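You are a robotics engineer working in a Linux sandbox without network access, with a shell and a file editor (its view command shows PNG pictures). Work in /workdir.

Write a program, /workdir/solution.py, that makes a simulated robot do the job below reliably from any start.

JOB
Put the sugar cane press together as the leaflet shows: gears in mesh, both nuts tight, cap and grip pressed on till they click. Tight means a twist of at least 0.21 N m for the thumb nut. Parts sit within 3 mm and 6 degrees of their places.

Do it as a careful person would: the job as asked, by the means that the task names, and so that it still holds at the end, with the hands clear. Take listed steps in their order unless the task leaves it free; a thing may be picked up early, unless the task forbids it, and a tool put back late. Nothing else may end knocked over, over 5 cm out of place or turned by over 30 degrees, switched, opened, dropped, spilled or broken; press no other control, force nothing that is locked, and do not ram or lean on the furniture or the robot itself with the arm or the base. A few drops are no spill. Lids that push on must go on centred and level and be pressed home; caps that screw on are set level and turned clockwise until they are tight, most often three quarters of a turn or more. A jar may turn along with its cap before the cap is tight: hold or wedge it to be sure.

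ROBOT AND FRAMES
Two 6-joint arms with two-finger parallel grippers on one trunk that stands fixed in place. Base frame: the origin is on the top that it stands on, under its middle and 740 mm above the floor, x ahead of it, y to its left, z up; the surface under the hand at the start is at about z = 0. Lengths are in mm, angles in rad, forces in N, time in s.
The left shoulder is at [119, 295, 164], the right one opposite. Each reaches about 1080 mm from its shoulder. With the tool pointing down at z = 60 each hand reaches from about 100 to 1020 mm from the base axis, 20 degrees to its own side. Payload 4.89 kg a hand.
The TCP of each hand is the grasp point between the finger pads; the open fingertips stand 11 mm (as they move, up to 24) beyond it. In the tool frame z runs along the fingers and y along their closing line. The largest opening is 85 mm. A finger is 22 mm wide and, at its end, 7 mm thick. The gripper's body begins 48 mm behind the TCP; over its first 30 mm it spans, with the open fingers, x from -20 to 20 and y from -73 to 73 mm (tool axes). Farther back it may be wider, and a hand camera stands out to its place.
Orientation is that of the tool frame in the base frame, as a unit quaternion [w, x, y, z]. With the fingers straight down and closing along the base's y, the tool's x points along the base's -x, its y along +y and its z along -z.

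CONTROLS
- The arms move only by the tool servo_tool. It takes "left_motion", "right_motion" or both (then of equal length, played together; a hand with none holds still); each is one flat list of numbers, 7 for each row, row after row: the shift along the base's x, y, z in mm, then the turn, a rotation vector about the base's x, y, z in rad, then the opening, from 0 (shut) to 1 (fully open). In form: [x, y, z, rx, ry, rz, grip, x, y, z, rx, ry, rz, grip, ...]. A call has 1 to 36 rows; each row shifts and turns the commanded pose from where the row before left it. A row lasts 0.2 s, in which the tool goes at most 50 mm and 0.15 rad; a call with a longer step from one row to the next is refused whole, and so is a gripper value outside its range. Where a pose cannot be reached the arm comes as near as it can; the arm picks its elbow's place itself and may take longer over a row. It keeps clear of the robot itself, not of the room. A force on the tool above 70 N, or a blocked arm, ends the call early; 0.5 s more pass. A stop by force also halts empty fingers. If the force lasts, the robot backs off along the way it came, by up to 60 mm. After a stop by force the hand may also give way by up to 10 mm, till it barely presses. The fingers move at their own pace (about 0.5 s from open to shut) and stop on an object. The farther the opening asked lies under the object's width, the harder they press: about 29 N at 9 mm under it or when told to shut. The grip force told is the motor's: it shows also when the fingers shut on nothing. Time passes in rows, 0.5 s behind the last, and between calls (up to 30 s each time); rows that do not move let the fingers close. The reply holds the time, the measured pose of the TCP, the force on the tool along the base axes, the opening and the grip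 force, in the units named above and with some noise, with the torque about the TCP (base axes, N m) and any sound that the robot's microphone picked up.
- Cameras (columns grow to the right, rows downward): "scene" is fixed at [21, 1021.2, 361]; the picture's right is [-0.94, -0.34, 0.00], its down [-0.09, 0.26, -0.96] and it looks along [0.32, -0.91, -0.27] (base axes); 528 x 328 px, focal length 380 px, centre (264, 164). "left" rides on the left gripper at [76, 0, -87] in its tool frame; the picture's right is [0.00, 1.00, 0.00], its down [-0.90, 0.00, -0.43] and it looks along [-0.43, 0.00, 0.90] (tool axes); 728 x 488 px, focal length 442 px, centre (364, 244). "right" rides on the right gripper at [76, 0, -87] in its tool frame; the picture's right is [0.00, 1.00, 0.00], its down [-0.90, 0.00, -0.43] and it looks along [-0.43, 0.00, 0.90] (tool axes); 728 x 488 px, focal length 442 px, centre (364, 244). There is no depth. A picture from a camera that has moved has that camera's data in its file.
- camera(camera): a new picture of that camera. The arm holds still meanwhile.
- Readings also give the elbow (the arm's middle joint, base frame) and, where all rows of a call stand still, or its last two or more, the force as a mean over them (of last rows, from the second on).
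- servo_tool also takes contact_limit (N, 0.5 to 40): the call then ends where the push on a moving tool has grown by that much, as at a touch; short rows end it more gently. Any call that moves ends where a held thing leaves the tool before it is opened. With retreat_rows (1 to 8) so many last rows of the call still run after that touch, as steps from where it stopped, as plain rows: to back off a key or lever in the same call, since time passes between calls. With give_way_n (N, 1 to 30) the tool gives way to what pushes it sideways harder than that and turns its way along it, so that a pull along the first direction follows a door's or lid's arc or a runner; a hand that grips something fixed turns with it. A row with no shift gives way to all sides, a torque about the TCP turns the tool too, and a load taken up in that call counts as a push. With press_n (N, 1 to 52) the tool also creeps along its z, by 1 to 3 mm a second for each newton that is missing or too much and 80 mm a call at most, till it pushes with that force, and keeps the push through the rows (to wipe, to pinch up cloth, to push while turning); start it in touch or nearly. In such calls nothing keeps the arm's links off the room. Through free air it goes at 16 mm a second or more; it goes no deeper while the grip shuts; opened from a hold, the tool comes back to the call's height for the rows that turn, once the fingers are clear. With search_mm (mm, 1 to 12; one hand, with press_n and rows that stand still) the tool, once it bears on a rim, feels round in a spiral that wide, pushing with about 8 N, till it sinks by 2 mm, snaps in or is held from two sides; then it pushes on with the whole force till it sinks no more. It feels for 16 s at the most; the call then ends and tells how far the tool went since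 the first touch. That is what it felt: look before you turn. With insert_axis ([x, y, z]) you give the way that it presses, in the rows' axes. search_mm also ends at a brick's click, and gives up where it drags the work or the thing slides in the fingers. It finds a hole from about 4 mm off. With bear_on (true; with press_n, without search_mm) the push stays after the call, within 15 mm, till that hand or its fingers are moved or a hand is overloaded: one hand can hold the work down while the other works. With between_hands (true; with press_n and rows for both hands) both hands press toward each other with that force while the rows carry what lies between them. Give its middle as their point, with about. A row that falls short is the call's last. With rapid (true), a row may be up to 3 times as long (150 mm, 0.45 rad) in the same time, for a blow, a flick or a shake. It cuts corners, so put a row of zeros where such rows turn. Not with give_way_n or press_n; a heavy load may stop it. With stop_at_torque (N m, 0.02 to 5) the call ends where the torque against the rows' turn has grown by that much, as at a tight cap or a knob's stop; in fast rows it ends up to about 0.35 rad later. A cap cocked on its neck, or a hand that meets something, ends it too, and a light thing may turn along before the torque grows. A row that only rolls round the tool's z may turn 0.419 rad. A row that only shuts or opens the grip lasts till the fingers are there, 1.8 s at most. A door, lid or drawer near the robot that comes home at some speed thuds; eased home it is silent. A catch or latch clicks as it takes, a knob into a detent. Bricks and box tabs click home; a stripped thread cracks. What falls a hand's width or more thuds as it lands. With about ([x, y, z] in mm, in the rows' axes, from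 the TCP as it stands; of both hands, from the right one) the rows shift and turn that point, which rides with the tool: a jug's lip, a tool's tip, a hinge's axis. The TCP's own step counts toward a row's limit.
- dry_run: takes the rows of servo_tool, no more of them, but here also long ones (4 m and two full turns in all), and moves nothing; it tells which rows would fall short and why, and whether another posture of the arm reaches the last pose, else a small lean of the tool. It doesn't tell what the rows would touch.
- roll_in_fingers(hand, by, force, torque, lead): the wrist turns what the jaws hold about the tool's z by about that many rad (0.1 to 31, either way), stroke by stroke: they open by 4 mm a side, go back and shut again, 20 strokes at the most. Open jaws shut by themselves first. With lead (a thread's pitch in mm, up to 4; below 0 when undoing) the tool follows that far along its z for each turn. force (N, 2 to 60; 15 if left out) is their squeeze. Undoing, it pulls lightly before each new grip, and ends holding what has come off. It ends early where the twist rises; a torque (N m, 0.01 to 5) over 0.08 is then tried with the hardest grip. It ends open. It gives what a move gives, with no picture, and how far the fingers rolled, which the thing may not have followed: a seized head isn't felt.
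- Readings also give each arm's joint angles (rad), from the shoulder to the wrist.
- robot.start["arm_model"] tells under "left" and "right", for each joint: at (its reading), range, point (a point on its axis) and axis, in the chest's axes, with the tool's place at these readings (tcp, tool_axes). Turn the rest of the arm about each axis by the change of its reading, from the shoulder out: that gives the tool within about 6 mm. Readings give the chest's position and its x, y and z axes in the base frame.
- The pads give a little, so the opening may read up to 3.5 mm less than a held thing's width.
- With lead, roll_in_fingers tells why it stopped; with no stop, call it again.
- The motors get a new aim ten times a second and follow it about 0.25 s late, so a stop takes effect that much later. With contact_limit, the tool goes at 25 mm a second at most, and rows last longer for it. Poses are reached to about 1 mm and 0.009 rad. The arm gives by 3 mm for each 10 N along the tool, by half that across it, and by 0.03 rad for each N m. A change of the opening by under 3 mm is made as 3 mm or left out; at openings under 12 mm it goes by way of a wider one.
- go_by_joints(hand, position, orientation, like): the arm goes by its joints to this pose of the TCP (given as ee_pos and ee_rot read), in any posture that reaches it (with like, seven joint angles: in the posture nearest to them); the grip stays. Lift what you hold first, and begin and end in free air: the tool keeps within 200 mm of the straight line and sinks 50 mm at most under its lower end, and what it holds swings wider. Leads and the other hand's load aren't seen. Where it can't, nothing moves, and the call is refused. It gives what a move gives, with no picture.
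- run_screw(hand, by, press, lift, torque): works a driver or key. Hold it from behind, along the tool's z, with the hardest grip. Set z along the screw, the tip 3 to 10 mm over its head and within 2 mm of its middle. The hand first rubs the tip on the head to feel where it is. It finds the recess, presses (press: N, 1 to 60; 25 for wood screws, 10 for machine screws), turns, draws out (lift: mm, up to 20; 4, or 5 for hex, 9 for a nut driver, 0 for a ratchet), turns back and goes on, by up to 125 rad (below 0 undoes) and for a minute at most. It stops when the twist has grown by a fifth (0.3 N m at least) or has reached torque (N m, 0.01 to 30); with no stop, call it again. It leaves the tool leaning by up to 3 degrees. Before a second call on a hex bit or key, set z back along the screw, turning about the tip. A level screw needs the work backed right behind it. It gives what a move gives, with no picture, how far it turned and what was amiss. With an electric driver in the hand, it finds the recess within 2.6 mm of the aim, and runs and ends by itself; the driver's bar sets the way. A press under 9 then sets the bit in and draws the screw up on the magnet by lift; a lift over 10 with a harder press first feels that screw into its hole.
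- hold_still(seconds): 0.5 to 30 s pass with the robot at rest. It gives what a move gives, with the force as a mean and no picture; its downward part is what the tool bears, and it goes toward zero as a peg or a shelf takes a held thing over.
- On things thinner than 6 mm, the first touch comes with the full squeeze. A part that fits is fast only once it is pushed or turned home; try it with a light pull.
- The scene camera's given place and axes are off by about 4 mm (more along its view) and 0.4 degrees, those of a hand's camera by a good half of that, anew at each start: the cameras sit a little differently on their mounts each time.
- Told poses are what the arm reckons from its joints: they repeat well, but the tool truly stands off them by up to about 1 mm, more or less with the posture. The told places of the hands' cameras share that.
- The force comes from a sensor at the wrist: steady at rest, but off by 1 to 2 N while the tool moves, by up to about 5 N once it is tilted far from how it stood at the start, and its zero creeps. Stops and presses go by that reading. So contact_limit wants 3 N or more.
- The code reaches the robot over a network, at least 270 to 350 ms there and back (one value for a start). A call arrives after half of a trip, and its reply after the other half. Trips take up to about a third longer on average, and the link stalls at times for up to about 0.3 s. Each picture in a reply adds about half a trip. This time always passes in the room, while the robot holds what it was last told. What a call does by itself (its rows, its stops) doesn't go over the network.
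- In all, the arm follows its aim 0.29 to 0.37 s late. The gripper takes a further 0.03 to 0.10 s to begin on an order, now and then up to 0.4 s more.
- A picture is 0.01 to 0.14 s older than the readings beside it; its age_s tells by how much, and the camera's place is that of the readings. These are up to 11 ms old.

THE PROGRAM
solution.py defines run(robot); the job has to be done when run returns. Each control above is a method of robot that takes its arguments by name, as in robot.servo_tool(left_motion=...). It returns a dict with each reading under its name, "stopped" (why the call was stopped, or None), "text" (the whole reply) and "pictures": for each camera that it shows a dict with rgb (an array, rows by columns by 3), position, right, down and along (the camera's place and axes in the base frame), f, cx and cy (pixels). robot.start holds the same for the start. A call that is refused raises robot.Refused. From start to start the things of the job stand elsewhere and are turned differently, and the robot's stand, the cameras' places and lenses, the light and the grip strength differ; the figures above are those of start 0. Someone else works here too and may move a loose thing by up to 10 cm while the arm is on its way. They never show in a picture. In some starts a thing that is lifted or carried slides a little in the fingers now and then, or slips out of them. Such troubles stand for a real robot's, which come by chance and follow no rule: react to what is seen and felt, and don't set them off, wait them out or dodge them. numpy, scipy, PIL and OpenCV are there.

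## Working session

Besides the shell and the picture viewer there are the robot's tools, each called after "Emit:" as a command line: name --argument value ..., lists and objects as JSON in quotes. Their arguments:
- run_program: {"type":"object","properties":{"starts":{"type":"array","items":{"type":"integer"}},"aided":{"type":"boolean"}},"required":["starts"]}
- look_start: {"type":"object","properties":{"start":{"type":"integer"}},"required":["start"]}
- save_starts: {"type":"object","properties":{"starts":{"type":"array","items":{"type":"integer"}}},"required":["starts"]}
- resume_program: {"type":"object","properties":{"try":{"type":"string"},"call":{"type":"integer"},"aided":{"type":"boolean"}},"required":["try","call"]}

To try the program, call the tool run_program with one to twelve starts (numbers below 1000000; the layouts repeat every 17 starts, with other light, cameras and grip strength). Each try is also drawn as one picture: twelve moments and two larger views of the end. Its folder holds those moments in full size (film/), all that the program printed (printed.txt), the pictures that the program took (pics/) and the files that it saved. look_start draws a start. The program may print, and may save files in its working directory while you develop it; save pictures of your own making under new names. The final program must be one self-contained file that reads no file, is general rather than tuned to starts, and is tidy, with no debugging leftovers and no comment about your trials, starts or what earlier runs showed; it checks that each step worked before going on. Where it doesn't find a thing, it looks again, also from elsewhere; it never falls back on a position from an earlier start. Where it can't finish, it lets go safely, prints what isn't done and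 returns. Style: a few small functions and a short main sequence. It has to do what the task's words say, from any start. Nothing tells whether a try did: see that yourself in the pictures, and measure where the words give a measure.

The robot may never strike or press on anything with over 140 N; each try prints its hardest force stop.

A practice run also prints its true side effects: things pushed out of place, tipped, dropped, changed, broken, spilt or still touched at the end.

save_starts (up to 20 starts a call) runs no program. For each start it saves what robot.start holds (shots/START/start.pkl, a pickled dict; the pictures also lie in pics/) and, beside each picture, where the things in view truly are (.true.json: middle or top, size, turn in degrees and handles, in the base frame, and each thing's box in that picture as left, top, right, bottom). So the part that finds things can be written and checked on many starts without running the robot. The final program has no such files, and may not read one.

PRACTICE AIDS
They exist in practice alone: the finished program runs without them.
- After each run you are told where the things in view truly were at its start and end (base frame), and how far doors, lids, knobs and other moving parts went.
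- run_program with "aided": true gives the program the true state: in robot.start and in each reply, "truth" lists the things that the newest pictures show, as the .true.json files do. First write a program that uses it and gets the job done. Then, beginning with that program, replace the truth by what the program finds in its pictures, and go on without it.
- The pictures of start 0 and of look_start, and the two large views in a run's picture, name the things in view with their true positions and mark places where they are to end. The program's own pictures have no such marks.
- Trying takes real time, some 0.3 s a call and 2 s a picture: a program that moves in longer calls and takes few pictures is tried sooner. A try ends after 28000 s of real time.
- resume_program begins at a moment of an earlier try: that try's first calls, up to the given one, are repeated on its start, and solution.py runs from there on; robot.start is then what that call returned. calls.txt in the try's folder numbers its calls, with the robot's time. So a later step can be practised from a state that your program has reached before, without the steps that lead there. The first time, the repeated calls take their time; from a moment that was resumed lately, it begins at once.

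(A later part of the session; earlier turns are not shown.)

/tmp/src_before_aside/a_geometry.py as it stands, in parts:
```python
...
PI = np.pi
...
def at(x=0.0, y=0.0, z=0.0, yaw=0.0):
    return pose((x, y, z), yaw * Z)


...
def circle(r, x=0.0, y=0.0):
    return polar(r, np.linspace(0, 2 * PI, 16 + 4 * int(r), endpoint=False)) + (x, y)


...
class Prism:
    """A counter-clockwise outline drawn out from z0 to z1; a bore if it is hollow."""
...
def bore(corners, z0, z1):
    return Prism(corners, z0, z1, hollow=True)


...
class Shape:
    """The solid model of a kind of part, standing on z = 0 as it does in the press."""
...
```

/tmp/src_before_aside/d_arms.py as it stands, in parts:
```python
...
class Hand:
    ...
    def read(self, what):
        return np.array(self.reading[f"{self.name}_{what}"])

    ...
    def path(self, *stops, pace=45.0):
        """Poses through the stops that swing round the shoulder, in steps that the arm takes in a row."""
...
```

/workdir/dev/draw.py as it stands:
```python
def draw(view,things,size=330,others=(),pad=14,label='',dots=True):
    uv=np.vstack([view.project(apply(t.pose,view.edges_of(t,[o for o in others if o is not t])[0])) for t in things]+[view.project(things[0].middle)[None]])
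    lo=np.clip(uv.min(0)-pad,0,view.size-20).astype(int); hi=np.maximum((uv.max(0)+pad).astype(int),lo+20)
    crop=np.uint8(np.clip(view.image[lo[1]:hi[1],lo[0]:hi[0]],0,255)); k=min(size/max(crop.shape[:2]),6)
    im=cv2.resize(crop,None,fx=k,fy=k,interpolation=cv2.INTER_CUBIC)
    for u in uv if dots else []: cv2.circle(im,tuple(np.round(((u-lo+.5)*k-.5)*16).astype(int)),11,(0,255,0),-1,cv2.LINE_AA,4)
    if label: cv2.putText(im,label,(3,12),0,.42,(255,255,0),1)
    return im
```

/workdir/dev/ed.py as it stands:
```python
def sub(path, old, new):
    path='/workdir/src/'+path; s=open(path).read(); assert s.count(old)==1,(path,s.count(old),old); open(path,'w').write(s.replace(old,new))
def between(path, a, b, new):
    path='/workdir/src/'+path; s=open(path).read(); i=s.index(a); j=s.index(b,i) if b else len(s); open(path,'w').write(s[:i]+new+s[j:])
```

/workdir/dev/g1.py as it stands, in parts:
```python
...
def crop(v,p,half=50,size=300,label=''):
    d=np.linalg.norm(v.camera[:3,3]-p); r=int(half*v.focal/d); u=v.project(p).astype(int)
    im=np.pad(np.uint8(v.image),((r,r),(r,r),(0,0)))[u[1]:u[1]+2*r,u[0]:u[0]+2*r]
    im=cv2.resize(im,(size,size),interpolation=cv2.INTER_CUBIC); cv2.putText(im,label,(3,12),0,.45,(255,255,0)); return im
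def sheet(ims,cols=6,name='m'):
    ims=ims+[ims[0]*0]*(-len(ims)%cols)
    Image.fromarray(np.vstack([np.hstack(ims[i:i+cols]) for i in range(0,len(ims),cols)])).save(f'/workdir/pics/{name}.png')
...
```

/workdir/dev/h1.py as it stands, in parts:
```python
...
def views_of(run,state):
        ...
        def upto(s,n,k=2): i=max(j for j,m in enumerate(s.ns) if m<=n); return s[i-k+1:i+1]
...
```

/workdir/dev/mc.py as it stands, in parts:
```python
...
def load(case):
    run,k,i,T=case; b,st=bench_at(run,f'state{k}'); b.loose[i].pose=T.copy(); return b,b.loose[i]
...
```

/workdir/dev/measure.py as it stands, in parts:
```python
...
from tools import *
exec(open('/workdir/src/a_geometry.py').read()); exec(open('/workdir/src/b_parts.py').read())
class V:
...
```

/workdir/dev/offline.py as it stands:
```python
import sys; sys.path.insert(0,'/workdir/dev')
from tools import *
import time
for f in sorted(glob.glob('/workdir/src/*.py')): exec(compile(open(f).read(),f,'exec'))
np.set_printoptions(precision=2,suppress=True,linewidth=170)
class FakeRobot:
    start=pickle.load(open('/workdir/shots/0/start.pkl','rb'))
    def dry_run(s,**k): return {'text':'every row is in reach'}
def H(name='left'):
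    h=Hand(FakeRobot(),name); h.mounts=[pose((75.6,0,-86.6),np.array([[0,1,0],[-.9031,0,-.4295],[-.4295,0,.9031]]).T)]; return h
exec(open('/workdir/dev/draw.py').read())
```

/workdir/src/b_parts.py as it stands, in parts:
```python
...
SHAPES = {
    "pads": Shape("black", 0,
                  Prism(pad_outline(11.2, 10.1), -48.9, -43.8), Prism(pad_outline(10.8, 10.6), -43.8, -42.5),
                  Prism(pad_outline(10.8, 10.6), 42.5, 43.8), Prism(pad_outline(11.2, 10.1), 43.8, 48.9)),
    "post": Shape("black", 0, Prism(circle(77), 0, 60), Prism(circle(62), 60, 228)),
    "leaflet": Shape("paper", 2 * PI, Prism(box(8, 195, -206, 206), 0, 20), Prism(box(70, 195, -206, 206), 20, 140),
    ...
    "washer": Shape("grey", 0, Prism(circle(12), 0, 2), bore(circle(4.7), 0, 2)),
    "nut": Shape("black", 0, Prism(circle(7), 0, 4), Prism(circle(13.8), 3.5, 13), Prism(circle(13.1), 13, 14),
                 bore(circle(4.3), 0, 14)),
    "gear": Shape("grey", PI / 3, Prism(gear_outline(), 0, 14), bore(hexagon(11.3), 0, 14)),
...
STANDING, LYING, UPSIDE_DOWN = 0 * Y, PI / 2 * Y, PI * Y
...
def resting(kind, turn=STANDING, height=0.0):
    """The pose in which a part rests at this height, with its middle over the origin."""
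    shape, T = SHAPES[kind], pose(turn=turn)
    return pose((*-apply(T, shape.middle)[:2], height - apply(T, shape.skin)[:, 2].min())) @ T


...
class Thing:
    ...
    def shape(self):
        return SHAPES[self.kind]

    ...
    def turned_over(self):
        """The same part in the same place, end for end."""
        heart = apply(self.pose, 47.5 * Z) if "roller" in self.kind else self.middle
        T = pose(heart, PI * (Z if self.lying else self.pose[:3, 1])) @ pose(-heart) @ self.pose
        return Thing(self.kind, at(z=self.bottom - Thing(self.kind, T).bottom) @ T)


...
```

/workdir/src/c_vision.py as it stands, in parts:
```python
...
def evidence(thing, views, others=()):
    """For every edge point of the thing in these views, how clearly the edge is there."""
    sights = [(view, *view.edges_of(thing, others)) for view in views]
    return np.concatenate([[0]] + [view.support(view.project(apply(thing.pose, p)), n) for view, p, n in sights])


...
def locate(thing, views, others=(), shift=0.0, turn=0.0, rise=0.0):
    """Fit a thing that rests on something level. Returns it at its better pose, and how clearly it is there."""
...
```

```bash
cd /workdir && cat dev/h1.py dev/g1.py | head -70; echo ----; cat dev/n1.py | head -40; grep -c "examine nut" runs/0[23]*/log.txt | awk -F: '{s+=$2} END {print s}'; grep -c "examine cap" runs/0[23]*/log.txt | awk -F: '{s+=$2} END {print s}'
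```

```text
exec(open('/workdir/dev/offline.py').read())
def views_of(run,state):
    P=pickle.load(open(f'/workdir/runs/{run}/pics.pkl','rb')); st=pickle.load(open(f'/workdir/runs/{run}/{state}.pkl','rb'))
    hs={n:Hand(FakeRobot(),n) for n in('left','right')}
    for h,(c,m,b,g) in zip(hs.values(),st['hands']): h.correction,h.mounts,h.base=c,[m],b
    files=sorted((f for f in glob.glob(f'/workdir/runs/{run}/pics/*.png') if '/000_' not in f),key=lambda f:int(f.split('/')[-1].split('_')[0]))[-len(P):]
    class Lazy:
        ns=[p.get('n') for p in P]
        def __len__(s): return len(P)
        def call(s,n): return s[s.ns.index(n)]
        def upto(s,n,k=2): i=max(j for j,m in enumerate(s.ns) if m<=n); return s[i-k+1:i+1]
        def __getitem__(s,i):
            if isinstance(i,slice): return [s[j] for j in range(len(P))[i]]
            p=P[i]; h=hs[p['hand']]; h.reading=p['reading']; pic=dict(p['pic'])
            if 'rgb' not in pic: pic['rgb']=np.array(Image.open(files[i]).convert('RGB'))
            v=View(pic,h); v.truth=p['truth']; v.n=p.get('n'); return v
    return hs,Lazy(),st
if __name__=='__main__':
    hs,V,st=views_of('015_start1','state12'); ims=[]
    for i,v in enumerate(V):
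        for x in AXES:
            top=apply(v.hand.base,(x,0,150 if x else 158)); d=np.linalg.norm(v.camera[:3,3]-top); uv=v.project(top)
            if d<175 and v.shows(uv,40) and v.open_ground[v.cells(uv)]:
                u=uv.astype(int); im=cv2.resize(np.uint8(v.image[u[1]-40:u[1]+40,u[0]-40:u[0]+40]),None,fx=3.75,fy=3.75,interpolation=cv2.INTER_CUBIC); cv2.putText(im,f'{i} {x} d{d:.0f}',(3,12),0,.45,(255,255,0)); ims.append(im)
    ims+= [ims[0]*0]*(-len(ims)%6)
    Image.fromarray(np.vstack([np.hstack(ims[i:i+6]) for i in range(0,len(ims),6)])).save('/workdir/pics/m.png')
def bench_at(run,state):
    st=pickle.load(open(f'/workdir/runs/{run}/{state}.pkl','rb')); b=Bench(FakeRobot())
    for g in('fixed','built','loose'): setattr(b,g,[Thing(*t) for t in st[g]])
    for h,(c,m,bs,g) in zip(b.hands,st['hands']):
        h.correction,h.mounts,h.base=c,[m],bs
        h.reading=dict(h.reading); h.reading[h.name+'_ee_pos']=[500,430*h.side,410]
    b.use=lambda h:None
    return b,st
import sys; ARGS=sys.argv[1:]
__name__='x'; exec(open('/workdir/dev/h1.py').read())
def crop(v,p,half=50,size=300,label=''):
    d=np.linalg.norm(v.camera[:3,3]-p); r=int(half*v.focal/d); u=v.project(p).astype(int)
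    im=np.pad(np.uint8(v.image),((r,r),(r,r),(0,0)))[u[1]:u[1]+2*r,u[0]:u[0]+2*r]
    im=cv2.resize(im,(size,size),interpolation=cv2.INTER_CUBIC); cv2.putText(im,label,(3,12),0,.45,(255,255,0)); return im
def sheet(ims,cols=6,name='m'):
    ims=ims+[ims[0]*0]*(-len(ims)%cols)
    Image.fromarray(np.vstack([np.hstack(ims[i:i+cols]) for i in range(0,len(ims),cols)])).save(f'/workdir/pics/{name}.png')
if ARGS==['a']:
  ims=[]
  for run,n,p in(('024_start15',1118,(210,-266,13)),('024_start10',978,(540,-380,13)),('024_start10',897,(641,-199,13))):
    hs,V,st=views_of(run,'state19'); p=np.array(p)
    for v in V.upto(n,2): ims.append(crop(v,p,label=f'{run} {v.n}'))
    far=best_views(V.upto(n+70,20) if n!=897 else V[:24],p)
    for v in far: ims.append(crop(v,p,label=f'{run} {v.n}'))
    ims+=[ims[0]*0]*(-len(ims)%6)
  sheet(ims)
def topview(b,x0,x1,y0,y1,s=3,extra=(),name='m1'):
    im=np.full((int((x1-x0)*s),int((y1-y0)*s),3),255,np.uint8)
    for t in list(b.things)+list(extra):
        P=t.skin; P=P[(P[:,2]<200)]
        for p in P:
            c=int(255*min(1,p[2]/150)); cv2.circle(im,(int((y1-p[1])*s),int((x1-p[0])*s)),1,(c,0,255-c),-1)
        cv2.putText(im,t.kind,(int((y1-t.middle[1])*s),int((x1-t.middle[0])*s)),0,.5,(0,120,0))
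    Image.fromarray(im).save(f'/workdir/pics/{name}.png')
----
import sys,re; sys.argv=sys.argv[:1]
exec(open('/workdir/dev/g1.py').read())
ims=[]
for f in sorted(glob.glob('/workdir/runs/02[467]_start*/log.txt')):
    run=f.split('/')[-2]
    L=[l for l in open(f) if re.search(r'examine (cap|nut) ',l)]
    if not L or not glob.glob(f'/workdir/runs/{run}/pics.pkl'): continue
    sts=sorted(glob.glob(f'/workdir/runs/{run}/state*.pkl'))
    try: hs,V,st=views_of(run,sts[0].split('/')[-1][:-4])
    except Exception as e: print(run,e); continue
    for l in L:
        m=re.search(r'#(\d+) examine (\w+) mid \[(.*?)\] yaw (\S+) tilt (\S+)',l); n=int(m[1]); kind=m[2]; mid=np.array(m[3].split(),float); tilt=float(m[5])
        if 20<tilt<160 or mid[2]>10: continue
        if kind=='nut' and not run.startswith('027'): continue
        try: vs=V.upto(n,2)
        except Exception as e: print(run,n,e); continue
        r=[]
        for turn in (STANDING,UPSIDE_DOWN):
            t,c=locate(Thing(kind,at(*mid[:2])@resting(kind,turn)),vs,(),5); t,c=locate(t,vs,(),2); r.append(c)
        print(run,n,kind,mid[:2].round(),'seen',tilt,'stand %.2f flip %.2f diff %+.2f'%(r[0],r[1],r[0]-r[1]),l.split('true')[-1].strip()[-30:] if 'true' in l else '')
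        if kind=='cap' and r[0]-r[1]<.1: ims+=[crop(v,mid,25,label=f'{run} {n}') for v in vs]
sheet(ims[:24])
133
62
```

```bash
cd /workdir && cat > dev/o1.py <<'E'
"""collect nut/cap examines: both ways round"""
import sys,re; sys.argv=sys.argv[:1]
exec(open('/workdir/dev/g1.py').read())
out=[]
for f in sorted(glob.glob('/workdir/runs/02[4-9]_start*/log.txt')+glob.glob('/workdir/runs/03*_start*/log.txt')):
    run=f.split('/')[-2]
    L=[l for l in open(f) if re.search(r'examine (cap|nut) ',l)]
    if not L or not glob.glob(f'/workdir/runs/{run}/pics.pkl'): continue
    sts=sorted(glob.glob(f'/workdir/runs/{run}/state*.pkl'))
    try: hs,V,st=views_of(run,sts[0].split('/')[-1][:-4])
    except Exception as e: print(run,e); continue
    for l in L:
        m=re.search(r'#(\d+) examine (\w+) mid \[(.*?)\] yaw (\S+) tilt (\S+) .* clear (\S+)',l); n=int(m[1]); kind=m[2]; mid=np.array(m[3].split(),float); tilt=float(m[5])
        if float(m[6])<.3 or mid[2]>15: continue
        try: vs=V.upto(n,2)
        except Exception as e: print(run,n,e); continue
        if 20<tilt<160:
            c=[locate(Thing(kind,at(*mid[:2],0,y)@resting(kind,LYING)),vs,(),3,.15) for y in np.arange(0,PI,.3)]
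            t=max(c,key=lambda c:c[1])[0]; hyp=[t,t.turned_over()]
        else: hyp=[Thing(kind,at(*mid[:2])@resting(kind,turn)) for turn in(STANDING,UPSIDE_DOWN)]
        fits=[locate(locate(t,vs,(),5,.08)[0],vs,(),2,.08) for t in hyp]
        out.append(dict(run=run,n=n,kind=kind,tilt=tilt,poses=[t.pose for t,c in fits],clear=[c for t,c in fits],ev=[evidence(t,vs) for t,c in fits],crops=[crop(v,mid,20,150) for v in vs],state=sts[0].split('/')[-1][:-4]))
pickle.dump(out,open('/workdir/dev/ends.pkl','wb')); print(len(out))
E
time python3 dev/o1.py; cat > /tmp/t2.py <<'E'
import pickle,numpy as np,cv2
from PIL import Image
D=pickle.load(open('/workdir/dev/ends.pkl','rb'))
for kind in('nut','cap'):
    S=[d for d in D if d['kind']==kind and not 20<d['tilt']<160]; S.sort(key=lambda d:d['clear'][0]-d['clear'][1])
    print(kind,len(S),np.round([d['clear'][0]-d['clear'][1] for d in S],2))
    ims=[]
    for d in S[:18]:
        im=np.hstack(d['crops']); im=np.uint8(255*(im/255.)**.6); cv2.putText(im,f"{d['run']} {d['n']} {d['clear'][0]-d['clear'][1]:+.2f}",(3,12),0,.45,(255,255,0)); ims.append(im)
    Image.fromarray(np.vstack([np.hstack(ims[i:i+6]) for i in range(0,18,6)])).save(f'/workdir/pics/ends_{kind}.png')
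a,b=(np.array(Image.open(f'/workdir/pics/ends_{k}.png')) for k in('nut','cap')); Image.fromarray(np.vstack([a,b])).save('/workdir/pics/m.png')
print([(d['run'],d['n'],d['kind'],np.round(d['clear'],2).tolist()) for d in D if 20<d['tilt']<160])
E
python3 /tmp/t2.py
```

```text
180
nut 112 [-0.18 -0.18 -0.09 -0.07 -0.    0.1   0.12  0.12  0.14  0.15  0.16  0.17
  0.17  0.18  0.18  0.18  0.18  0.19  0.19  0.19  0.19  0.19  0.19  0.2
  0.2   0.2   0.2   0.2   0.2   0.21  0.21  0.21  0.21  0.21  0.21  0.21
  0.21  0.21  0.21  0.21  0.21  0.21  0.21  0.21  0.22  0.22  0.22  0.22
  0.22  0.22  0.22  0.23  0.23  0.23  0.23  0.23  0.23  0.23  0.23  0.23
  0.23  0.23  0.23  0.23  0.23  0.23  0.23  0.24  0.24  0.24  0.24  0.24
  0.24  0.24  0.24  0.24  0.24  0.24  0.24  0.24  0.24  0.24  0.25  0.25
  0.25  0.25  0.25  0.25  0.25  0.25  0.25  0.26  0.26  0.26  0.26  0.26
  0.26  0.26  0.26  0.26  0.26  0.26  0.26  0.27  0.27  0.27  0.27  0.27
  0.28  0.28  0.28  0.29]
cap 57 [-0.01 -0.01 -0.01 -0.    0.02  0.03  0.03  0.04  0.04  0.05  0.07  0.08
  0.09  0.09  0.09  0.09  0.1   0.1   0.1   0.14  0.16  0.16  0.16  0.16
  0.17  0.17  0.18  0.19  0.2   0.21  0.21  0.22  0.23  0.23  0.24  0.24
  0.24  0.24  0.24  0.25  0.25  0.25  0.25  0.25  0.26  0.26  0.26  0.27
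  0.27  0.28  0.28  0.28  0.29  0.3   0.3   0.32  0.32]
[('024_start14', 721, 'nut', [0.35, 0.32]), ('024_start14', 862, 'nut', [0.31, 0.31]), ('027_start11', 462, 'nut', [0.53, 0.53]), ('027_start11', 584, 'nut', [0.66, 0.5]), ('027_start14', 261, 'cap', [0.41, 0.39]), ('027_start8', 205, 'nut', [0.59, 0.45]), ('027_start8', 329, 'nut', [0.65, 0.49]), ('027_start9', 265, 'cap', [0.45, 0.62]), ('034_start40', 665, 'nut', [0.58, 0.52]), ('034_start40', 676, 'nut', [0.48, 0.44]), ('034_start40', 910, 'nut', [0.65, 0.48])]
real	2m6.392s
user	2m3.470s
sys	0m0.769s
```

View /workdir/pics/m.png

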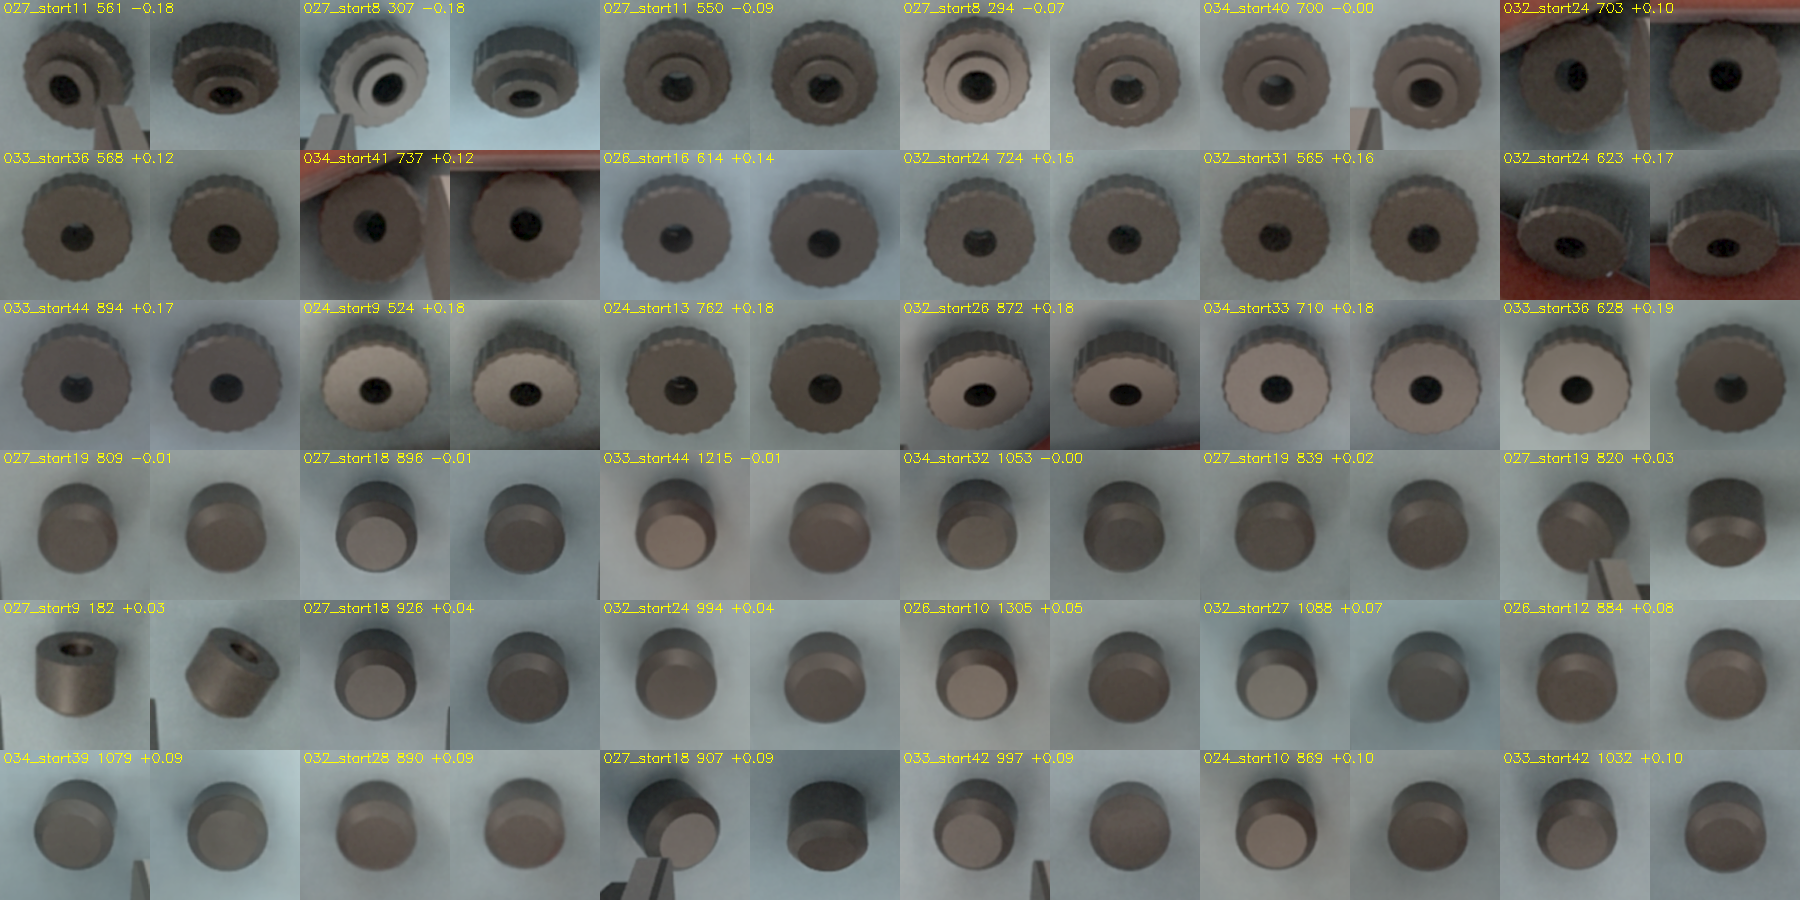

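```bash
cd /workdir && cat > /tmp/t3.py <<'E'
import sys; sys.argv=sys.argv[:1]
exec(open('/workdir/dev/g1.py').read())
D=pickle.load(open('/workdir/dev/ends.pkl','rb'))
UP={('027_start11',561),('027_start8',307),('027_start11',550),('027_start8',294),('034_start40',700)}
for tau in(.15,.2,.25,.3,.35,.4,.45):
    f=lambda d:((d['ev'][0]-tau).sum()-(d['ev'][1]-tau).sum())/np.mean([len(e) for e in d['ev']])
    S=[d for d in D if not 20<d['tilt']<160]
    print(tau,'nut up',np.sort([f(d) for d in S if d['kind']=='nut' and (d['run'],d['n']) not in UP])[:4],'flipped',np.sort([f(d) for d in S if (d['run'],d['n']) in UP]),'cap',np.sort([f(d) for d in S if d['kind']=='cap'])[:5])
    print('    lying',np.array([f(d) for d in D if 20<d['tilt']<160]))
ims=[]
for d in D:
    if 20<d['tilt']<160:
        hs,V,st=views_of(d['run'],d['state']); v=V.upto(d['n'],2)[-1]
        for T,c in zip(d['poses'],d['clear']):
            im=np.zeros((220,220,3),np.uint8); i=draw(v,[Thing(d['kind'],T)],220,(),pad=18,label=f"{d['run'][4:]} {d['n']} {c:.2f}"); im[:i.shape[0],:i.shape[1]]=i[:220,:220]; ims.append(np.uint8(255*(im/255.)**.6))
sheet(ims,8)
E
grep -q "def draw" dev/offline.py || sed -i '2a exec(open("/workdir/dev/draw.py").read())' /tmp/t3.py; python3 /tmp/t3.py
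```

```text
0.15 nut up [0.14 0.15 0.15 0.16] flipped [-0.22 -0.21 -0.08 -0.06  0.01] cap [0.03 0.03 0.03 0.04 0.04]
    lying [ 0.01 -0.01  0.01  0.13  0.    0.18  0.14 -0.16  0.03  0.02  0.18]
0.2 nut up [0.14 0.14 0.15 0.16] flipped [-0.21 -0.21 -0.08 -0.07  0.01] cap [0.03 0.03 0.03 0.03 0.04]
    lying [ 0.01 -0.01  0.    0.14  0.01  0.17  0.14 -0.16  0.03  0.03  0.18]
0.25 nut up [0.13 0.14 0.16 0.16] flipped [-0.21 -0.21 -0.09 -0.07  0.01] cap [0.02 0.02 0.02 0.03 0.04]
    lying [ 0.02 -0.    0.    0.14  0.01  0.17  0.14 -0.17  0.04  0.03  0.18]
0.3 nut up [0.13 0.13 0.15 0.16] flipped [-0.2  -0.2  -0.09 -0.07  0.01] cap [0.01 0.02 0.02 0.02 0.04]
    lying [ 0.02  0.    0.    0.14  0.01  0.17  0.15 -0.17  0.04  0.03  0.18]
0.35 nut up [0.13 0.13 0.15 0.15] flipped [-0.2  -0.2  -0.09 -0.07  0.01] cap [0.01 0.01 0.01 0.02 0.03]
    lying [ 0.03  0.01  0.    0.15  0.02  0.16  0.15 -0.17  0.05  0.04  0.18]
0.4 nut up [0.12 0.13 0.14 0.15] flipped [-0.2  -0.19 -0.09 -0.07  0.  ] cap [0.   0.01 0.01 0.01 0.03]
    lying [ 0.04  0.01  0.    0.15  0.02  0.16  0.15 -0.17  0.05  0.04  0.18]
0.45 nut up [0.11 0.13 0.14 0.15] flipped [-0.19 -0.19 -0.09 -0.08  0.  ] cap [-0.    0.    0.    0.01  0.03]
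    lying [ 0.04  0.02  0.    0.15  0.03  0.16  0.16 -0.18  0.05  0.04  0.18]
```

View /workdir/pics/m.png

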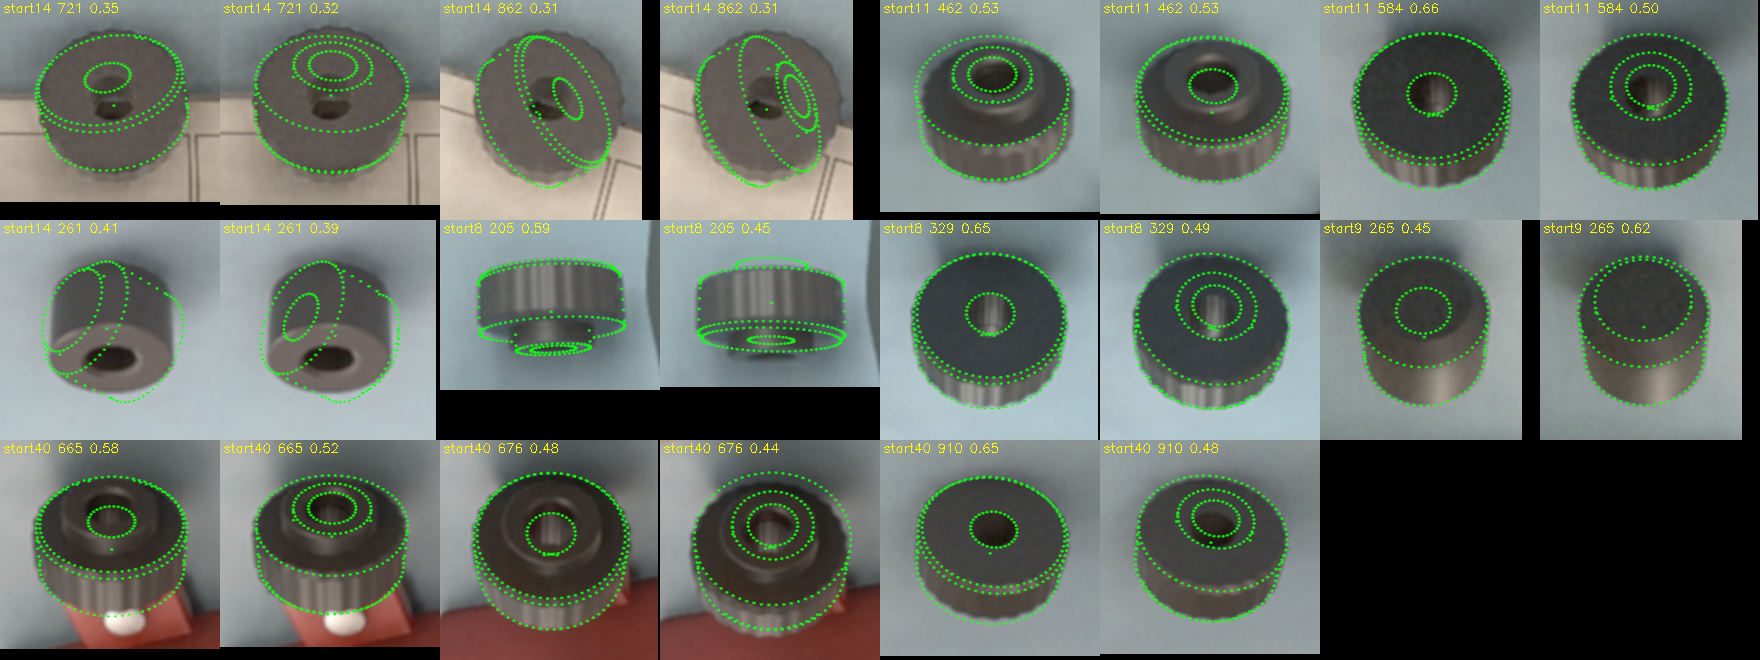

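```bash
cd /workdir && cat > /tmp/t4.py <<'E'
import sys; sys.argv=sys.argv[:1]
exec(open('/workdir/dev/g1.py').read())
D=pickle.load(open('/workdir/dev/ends.pkl','rb'))
BOSS={('027_start11',561):1,('027_start8',307):1,('027_start11',550):1,('027_start8',294):1,('034_start40',700):1,('027_start11',462):0,('027_start8',205):0,('034_start40',665):1,('034_start40',676):1}
C=[]
for d in D:
    k=BOSS.get((d['run'],d['n']))
    if k is not None:
        hs,V,st=views_of(d['run'],d['state']); C.append((d['poses'][k],V.upto(d['n'],2)))
def score(r,h,c=0,R=13.8,b=4.3):
    pr=[Prism(circle(r),0,h+.5),Prism(circle(R),h+c,13),Prism(circle(13.1),13,14),bore(circle(b),0,14)]
    if c: pr.insert(1,Prism(circle(13.1),h,h+c+.2))
    SHAPES['nut']=Shape('black',0,*pr)
    return np.array([locate(Thing('nut',T),vs,(),2,.05)[1] for T,vs in C])
for r in(7,8,8.5,9):
    for h in(3.5,4.5,5.2,6):
        s=score(r,h); print(r,h,s.round(2),s.mean().round(3),flush=True)
E
python3 /tmp/t4.py
```

```text
7 3.5 [0.53 0.51 0.57 0.59 0.52 0.61 0.53 0.44 0.58] 0.543
7 4.5 [0.54 0.54 0.58 0.64 0.54 0.63 0.51 0.45 0.55] 0.555
7 5.2 [0.56 0.55 0.59 0.62 0.53 0.6  0.48 0.45 0.53] 0.544
7 6 [0.52 0.53 0.53 0.56 0.51 0.56 0.43 0.44 0.48] 0.509
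8 3.5 [0.58 0.58 0.62 0.62 0.58 0.67 0.56 0.49 0.63] 0.591
8 4.5 [0.59 0.6  0.64 0.65 0.6  0.71 0.55 0.48 0.61] 0.604
8 5.2 [0.6  0.6  0.64 0.63 0.6  0.69 0.53 0.5  0.58] 0.596
8 6 [0.57 0.59 0.58 0.58 0.56 0.63 0.49 0.48 0.53] 0.557
8.5 3.5 [0.59 0.59 0.63 0.62 0.6  0.65 0.59 0.5  0.6 ] 0.596
8.5 4.5 [0.58 0.63 0.64 0.65 0.62 0.7  0.58 0.5  0.59] 0.609
8.5 5.2 [0.59 0.63 0.65 0.63 0.61 0.68 0.57 0.51 0.56] 0.604
8.5 6 [0.57 0.62 0.59 0.58 0.59 0.64 0.52 0.5  0.52] 0.569
9 3.5 [0.59 0.55 0.6  0.6  0.57 0.63 0.59 0.5  0.61] 0.583
9 4.5 [0.59 0.58 0.63 0.63 0.59 0.68 0.58 0.49 0.58] 0.594
9 5.2 [0.59 0.58 0.63 0.62 0.58 0.66 0.56 0.51 0.55] 0.589
9 6 [0.54 0.58 0.58 0.57 0.55 0.63 0.53 0.5  0.5 ] 0.552
```

```bash
cd /workdir && python3 - <<'E'
s=open('/tmp/t4.py').read(); s=s[:s.index('for r in(7')]
s+='''
for a in((8.3,4,0),(8.3,4.2,0),(8.3,4,.7),(8.3,3.6,1),(8.3,4,1),(8.3,4.2,0,13.8,4.7),(8.3,4.2,0,13.8,4.5),(8.3,4.2,0,13.5,4.5)):
    s=score(*a); print(a,s.round(2),s.mean().round(3),flush=True)
'''
open('/tmp/t5.py','w').write(s)
E
python3 /tmp/t5.py
```

```text
(8.3, 4, 0) [0.59 0.61 0.64 0.65 0.6  0.69 0.57 0.49 0.62] 0.608
(8.3, 4.2, 0) [0.59 0.62 0.64 0.66 0.61 0.69 0.57 0.49 0.61] 0.608
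(8.3, 4, 0.7) [0.61 0.61 0.64 0.63 0.61 0.69 0.6  0.53 0.54] 0.607
(8.3, 3.6, 1) [0.56 0.61 0.64 0.63 0.62 0.7  0.62 0.51 0.55] 0.605
(8.3, 4, 1) [0.61 0.61 0.63 0.64 0.61 0.69 0.6  0.53 0.53] 0.606
(8.3, 4.2, 0, 13.8, 4.7) [0.6  0.61 0.64 0.65 0.62 0.69 0.55 0.49 0.61] 0.607
(8.3, 4.2, 0, 13.8, 4.5) [0.6  0.61 0.64 0.65 0.62 0.7  0.56 0.49 0.61] 0.61
(8.3, 4.2, 0, 13.5, 4.5) [0.57 0.57 0.61 0.62 0.58 0.66 0.56 0.47 0.56] 0.577
```

```bash
cd /workdir && python3 - <<'E'
import sys; sys.path.insert(0,'dev')
from ed import *
sub('b_parts.py','''Prism(circle(7), 0, 4), Prism(circle(13.8), 3.5, 13), Prism(circle(13.1), 13, 14),
                 bore(circle(4.3), 0, 14)),''','''Prism(circle(8.3), 0, 5), Prism(circle(13.8), 4.2, 13), Prism(circle(13.1), 13, 14),
                 bore(circle(4.4), 0, 14)),''')
E
python3 dev/o1.py && cat > /tmp/t3.py <<'E'
import pickle,numpy as np
np.set_printoptions(precision=2,suppress=True,linewidth=200)
D=pickle.load(open('/workdir/dev/ends.pkl','rb'))
UP={('027_start11',561),('027_start8',307),('027_start11',550),('027_start8',294),('034_start40',700)}
print([(d['run'][4:],d['n'],d['kind']) for d in D if 20<d['tilt']<160])
for tau in(None,.1,.2,.3):
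    f=lambda d:d['clear'][0]-d['clear'][1] if tau is None else ((d['ev'][0]-tau).sum()-(d['ev'][1]-tau).sum())/np.mean([len(e) for e in d['ev']])
    S=[d for d in D if not 20<d['tilt']<160]
    print(tau,'nut up',np.sort([f(d) for d in S if d['kind']=='nut' and (d['run'],d['n']) not in UP])[:6],'flipped',np.sort([f(d) for d in S if (d['run'],d['n']) in UP]),'cap',np.sort([f(d) for d in S if d['kind']=='cap'])[:5])
    print('    lying',np.array([f(d) for d in D if 20<d['tilt']<160]))
E
python3 /tmp/t3.py
```

```text
180
[('start14', 721, 'nut'), ('start14', 862, 'nut'), ('start11', 462, 'nut'), ('start11', 584, 'nut'), ('start14', 261, 'cap'), ('start8', 205, 'nut'), ('start8', 329, 'nut'), ('start9', 265, 'cap'), ('start40', 665, 'nut'), ('start40', 676, 'nut'), ('start40', 910, 'nut')]
None nut up [0.1  0.14 0.15 0.19 0.19 0.19] flipped [-0.26 -0.24 -0.2  -0.16 -0.04] cap [-0.01 -0.01 -0.01 -0.    0.02]
    lying [ 0.03  0.01  0.05  0.19  0.02  0.19  0.18 -0.17  0.04 -0.01  0.21]
0.1 nut up [0.15 0.15 0.16 0.17 0.18 0.19] flipped [-0.31 -0.31 -0.2  -0.16 -0.03] cap [0.04 0.04 0.04 0.04 0.04]
    lying [ 0.02 -0.    0.04  0.18 -0.    0.21  0.18 -0.16 -0.01 -0.02  0.21]
0.2 nut up [0.14 0.17 0.17 0.17 0.17 0.19] flipped [-0.3  -0.3  -0.21 -0.16 -0.04] cap [0.03 0.03 0.03 0.03 0.04]
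    lying [ 0.03  0.    0.04  0.18  0.01  0.2   0.18 -0.16  0.   -0.02  0.21]
0.3 nut up [0.13 0.16 0.16 0.18 0.19 0.19] flipped [-0.29 -0.28 -0.21 -0.16 -0.04] cap [0.01 0.02 0.02 0.02 0.04]
    lying [ 0.03  0.01  0.05  0.19  0.01  0.2   0.18 -0.17  0.01 -0.02  0.21]
```

```bash
cd /workdir && sed -e "s/(cap|nut)/(grip|bushing)/; s/mid\[2\]>15/mid[2]>33 or run[:3]<'026' or (kind=='bushing' and (mid[2]>8 or 20<tilt<160 or (tilt<20 and n%4)))/; s/ends.pkl/ends2.pkl/" dev/o1.py > dev/o2.py && time python3 dev/o2.py && cat > /tmp/t6.py <<'E'
import pickle,numpy as np
np.set_printoptions(precision=2,suppress=True,linewidth=200)
D=pickle.load(open('/workdir/dev/ends2.pkl','rb'))
f=lambda d,tau:d['clear'][0]-d['clear'][1] if tau is None else ((d['ev'][0]-tau).sum()-(d['ev'][1]-tau).sum())/np.mean([len(e) for e in d['ev']])
for kind in('grip','bushing'):
  for lying in(0,1):
    S=[d for d in D if d['kind']==kind and (20<d['tilt']<160)==lying]; S.sort(key=lambda d:abs(f(d,None)))
    if S:
      print(kind,lying,len(S))
      for tau in(None,.1): print('  ',tau,np.array([f(d,tau) for d in S[:24]]))
E
python3 /tmp/t6.py
```

```text
105
grip 0 33
   None [0.02 0.04 0.08 0.08 0.09 0.1  0.12 0.12 0.14 0.14 0.15 0.15 0.17 0.18 0.18 0.18 0.18 0.18 0.18 0.2  0.2  0.2  0.22 0.22]
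   0.1 [0.06 0.09 0.12 0.13 0.13 0.14 0.16 0.16 0.19 0.19 0.19 0.2  0.22 0.22 0.23 0.23 0.23 0.23 0.23 0.24 0.24 0.24 0.26 0.26]
grip 1 51
   None [-0.   -0.02  0.02  0.04 -0.05  0.06 -0.06  0.06 -0.07 -0.07 -0.08 -0.08 -0.08 -0.08  0.08 -0.08  0.08 -0.09  0.09  0.09 -0.09 -0.09  0.1   0.1 ]
   0.1 [-0.17 -0.05  0.02  0.03 -0.03  0.05 -0.04  0.05 -0.04 -0.04 -0.05 -0.05 -0.06 -0.07  0.07 -0.08  0.06 -0.05  0.11  0.07 -0.09 -0.08  0.09  0.09]
bushing 0 21
   None [-0.2  -0.27  0.31  0.33  0.33  0.33  0.33 -0.34  0.35  0.35  0.35  0.36  0.36  0.37  0.37  0.38  0.38  0.39  0.39  0.4   0.4 ]
   0.1 [-0.32 -0.32  0.29  0.25  0.29  0.29  0.26 -0.38  0.27  0.28  0.28  0.28  0.3   0.3   0.3   0.27  0.35  0.3   0.35  0.33  0.34]
real	3m12.806s
user	3m12.181s
sys	0m0.433s
```

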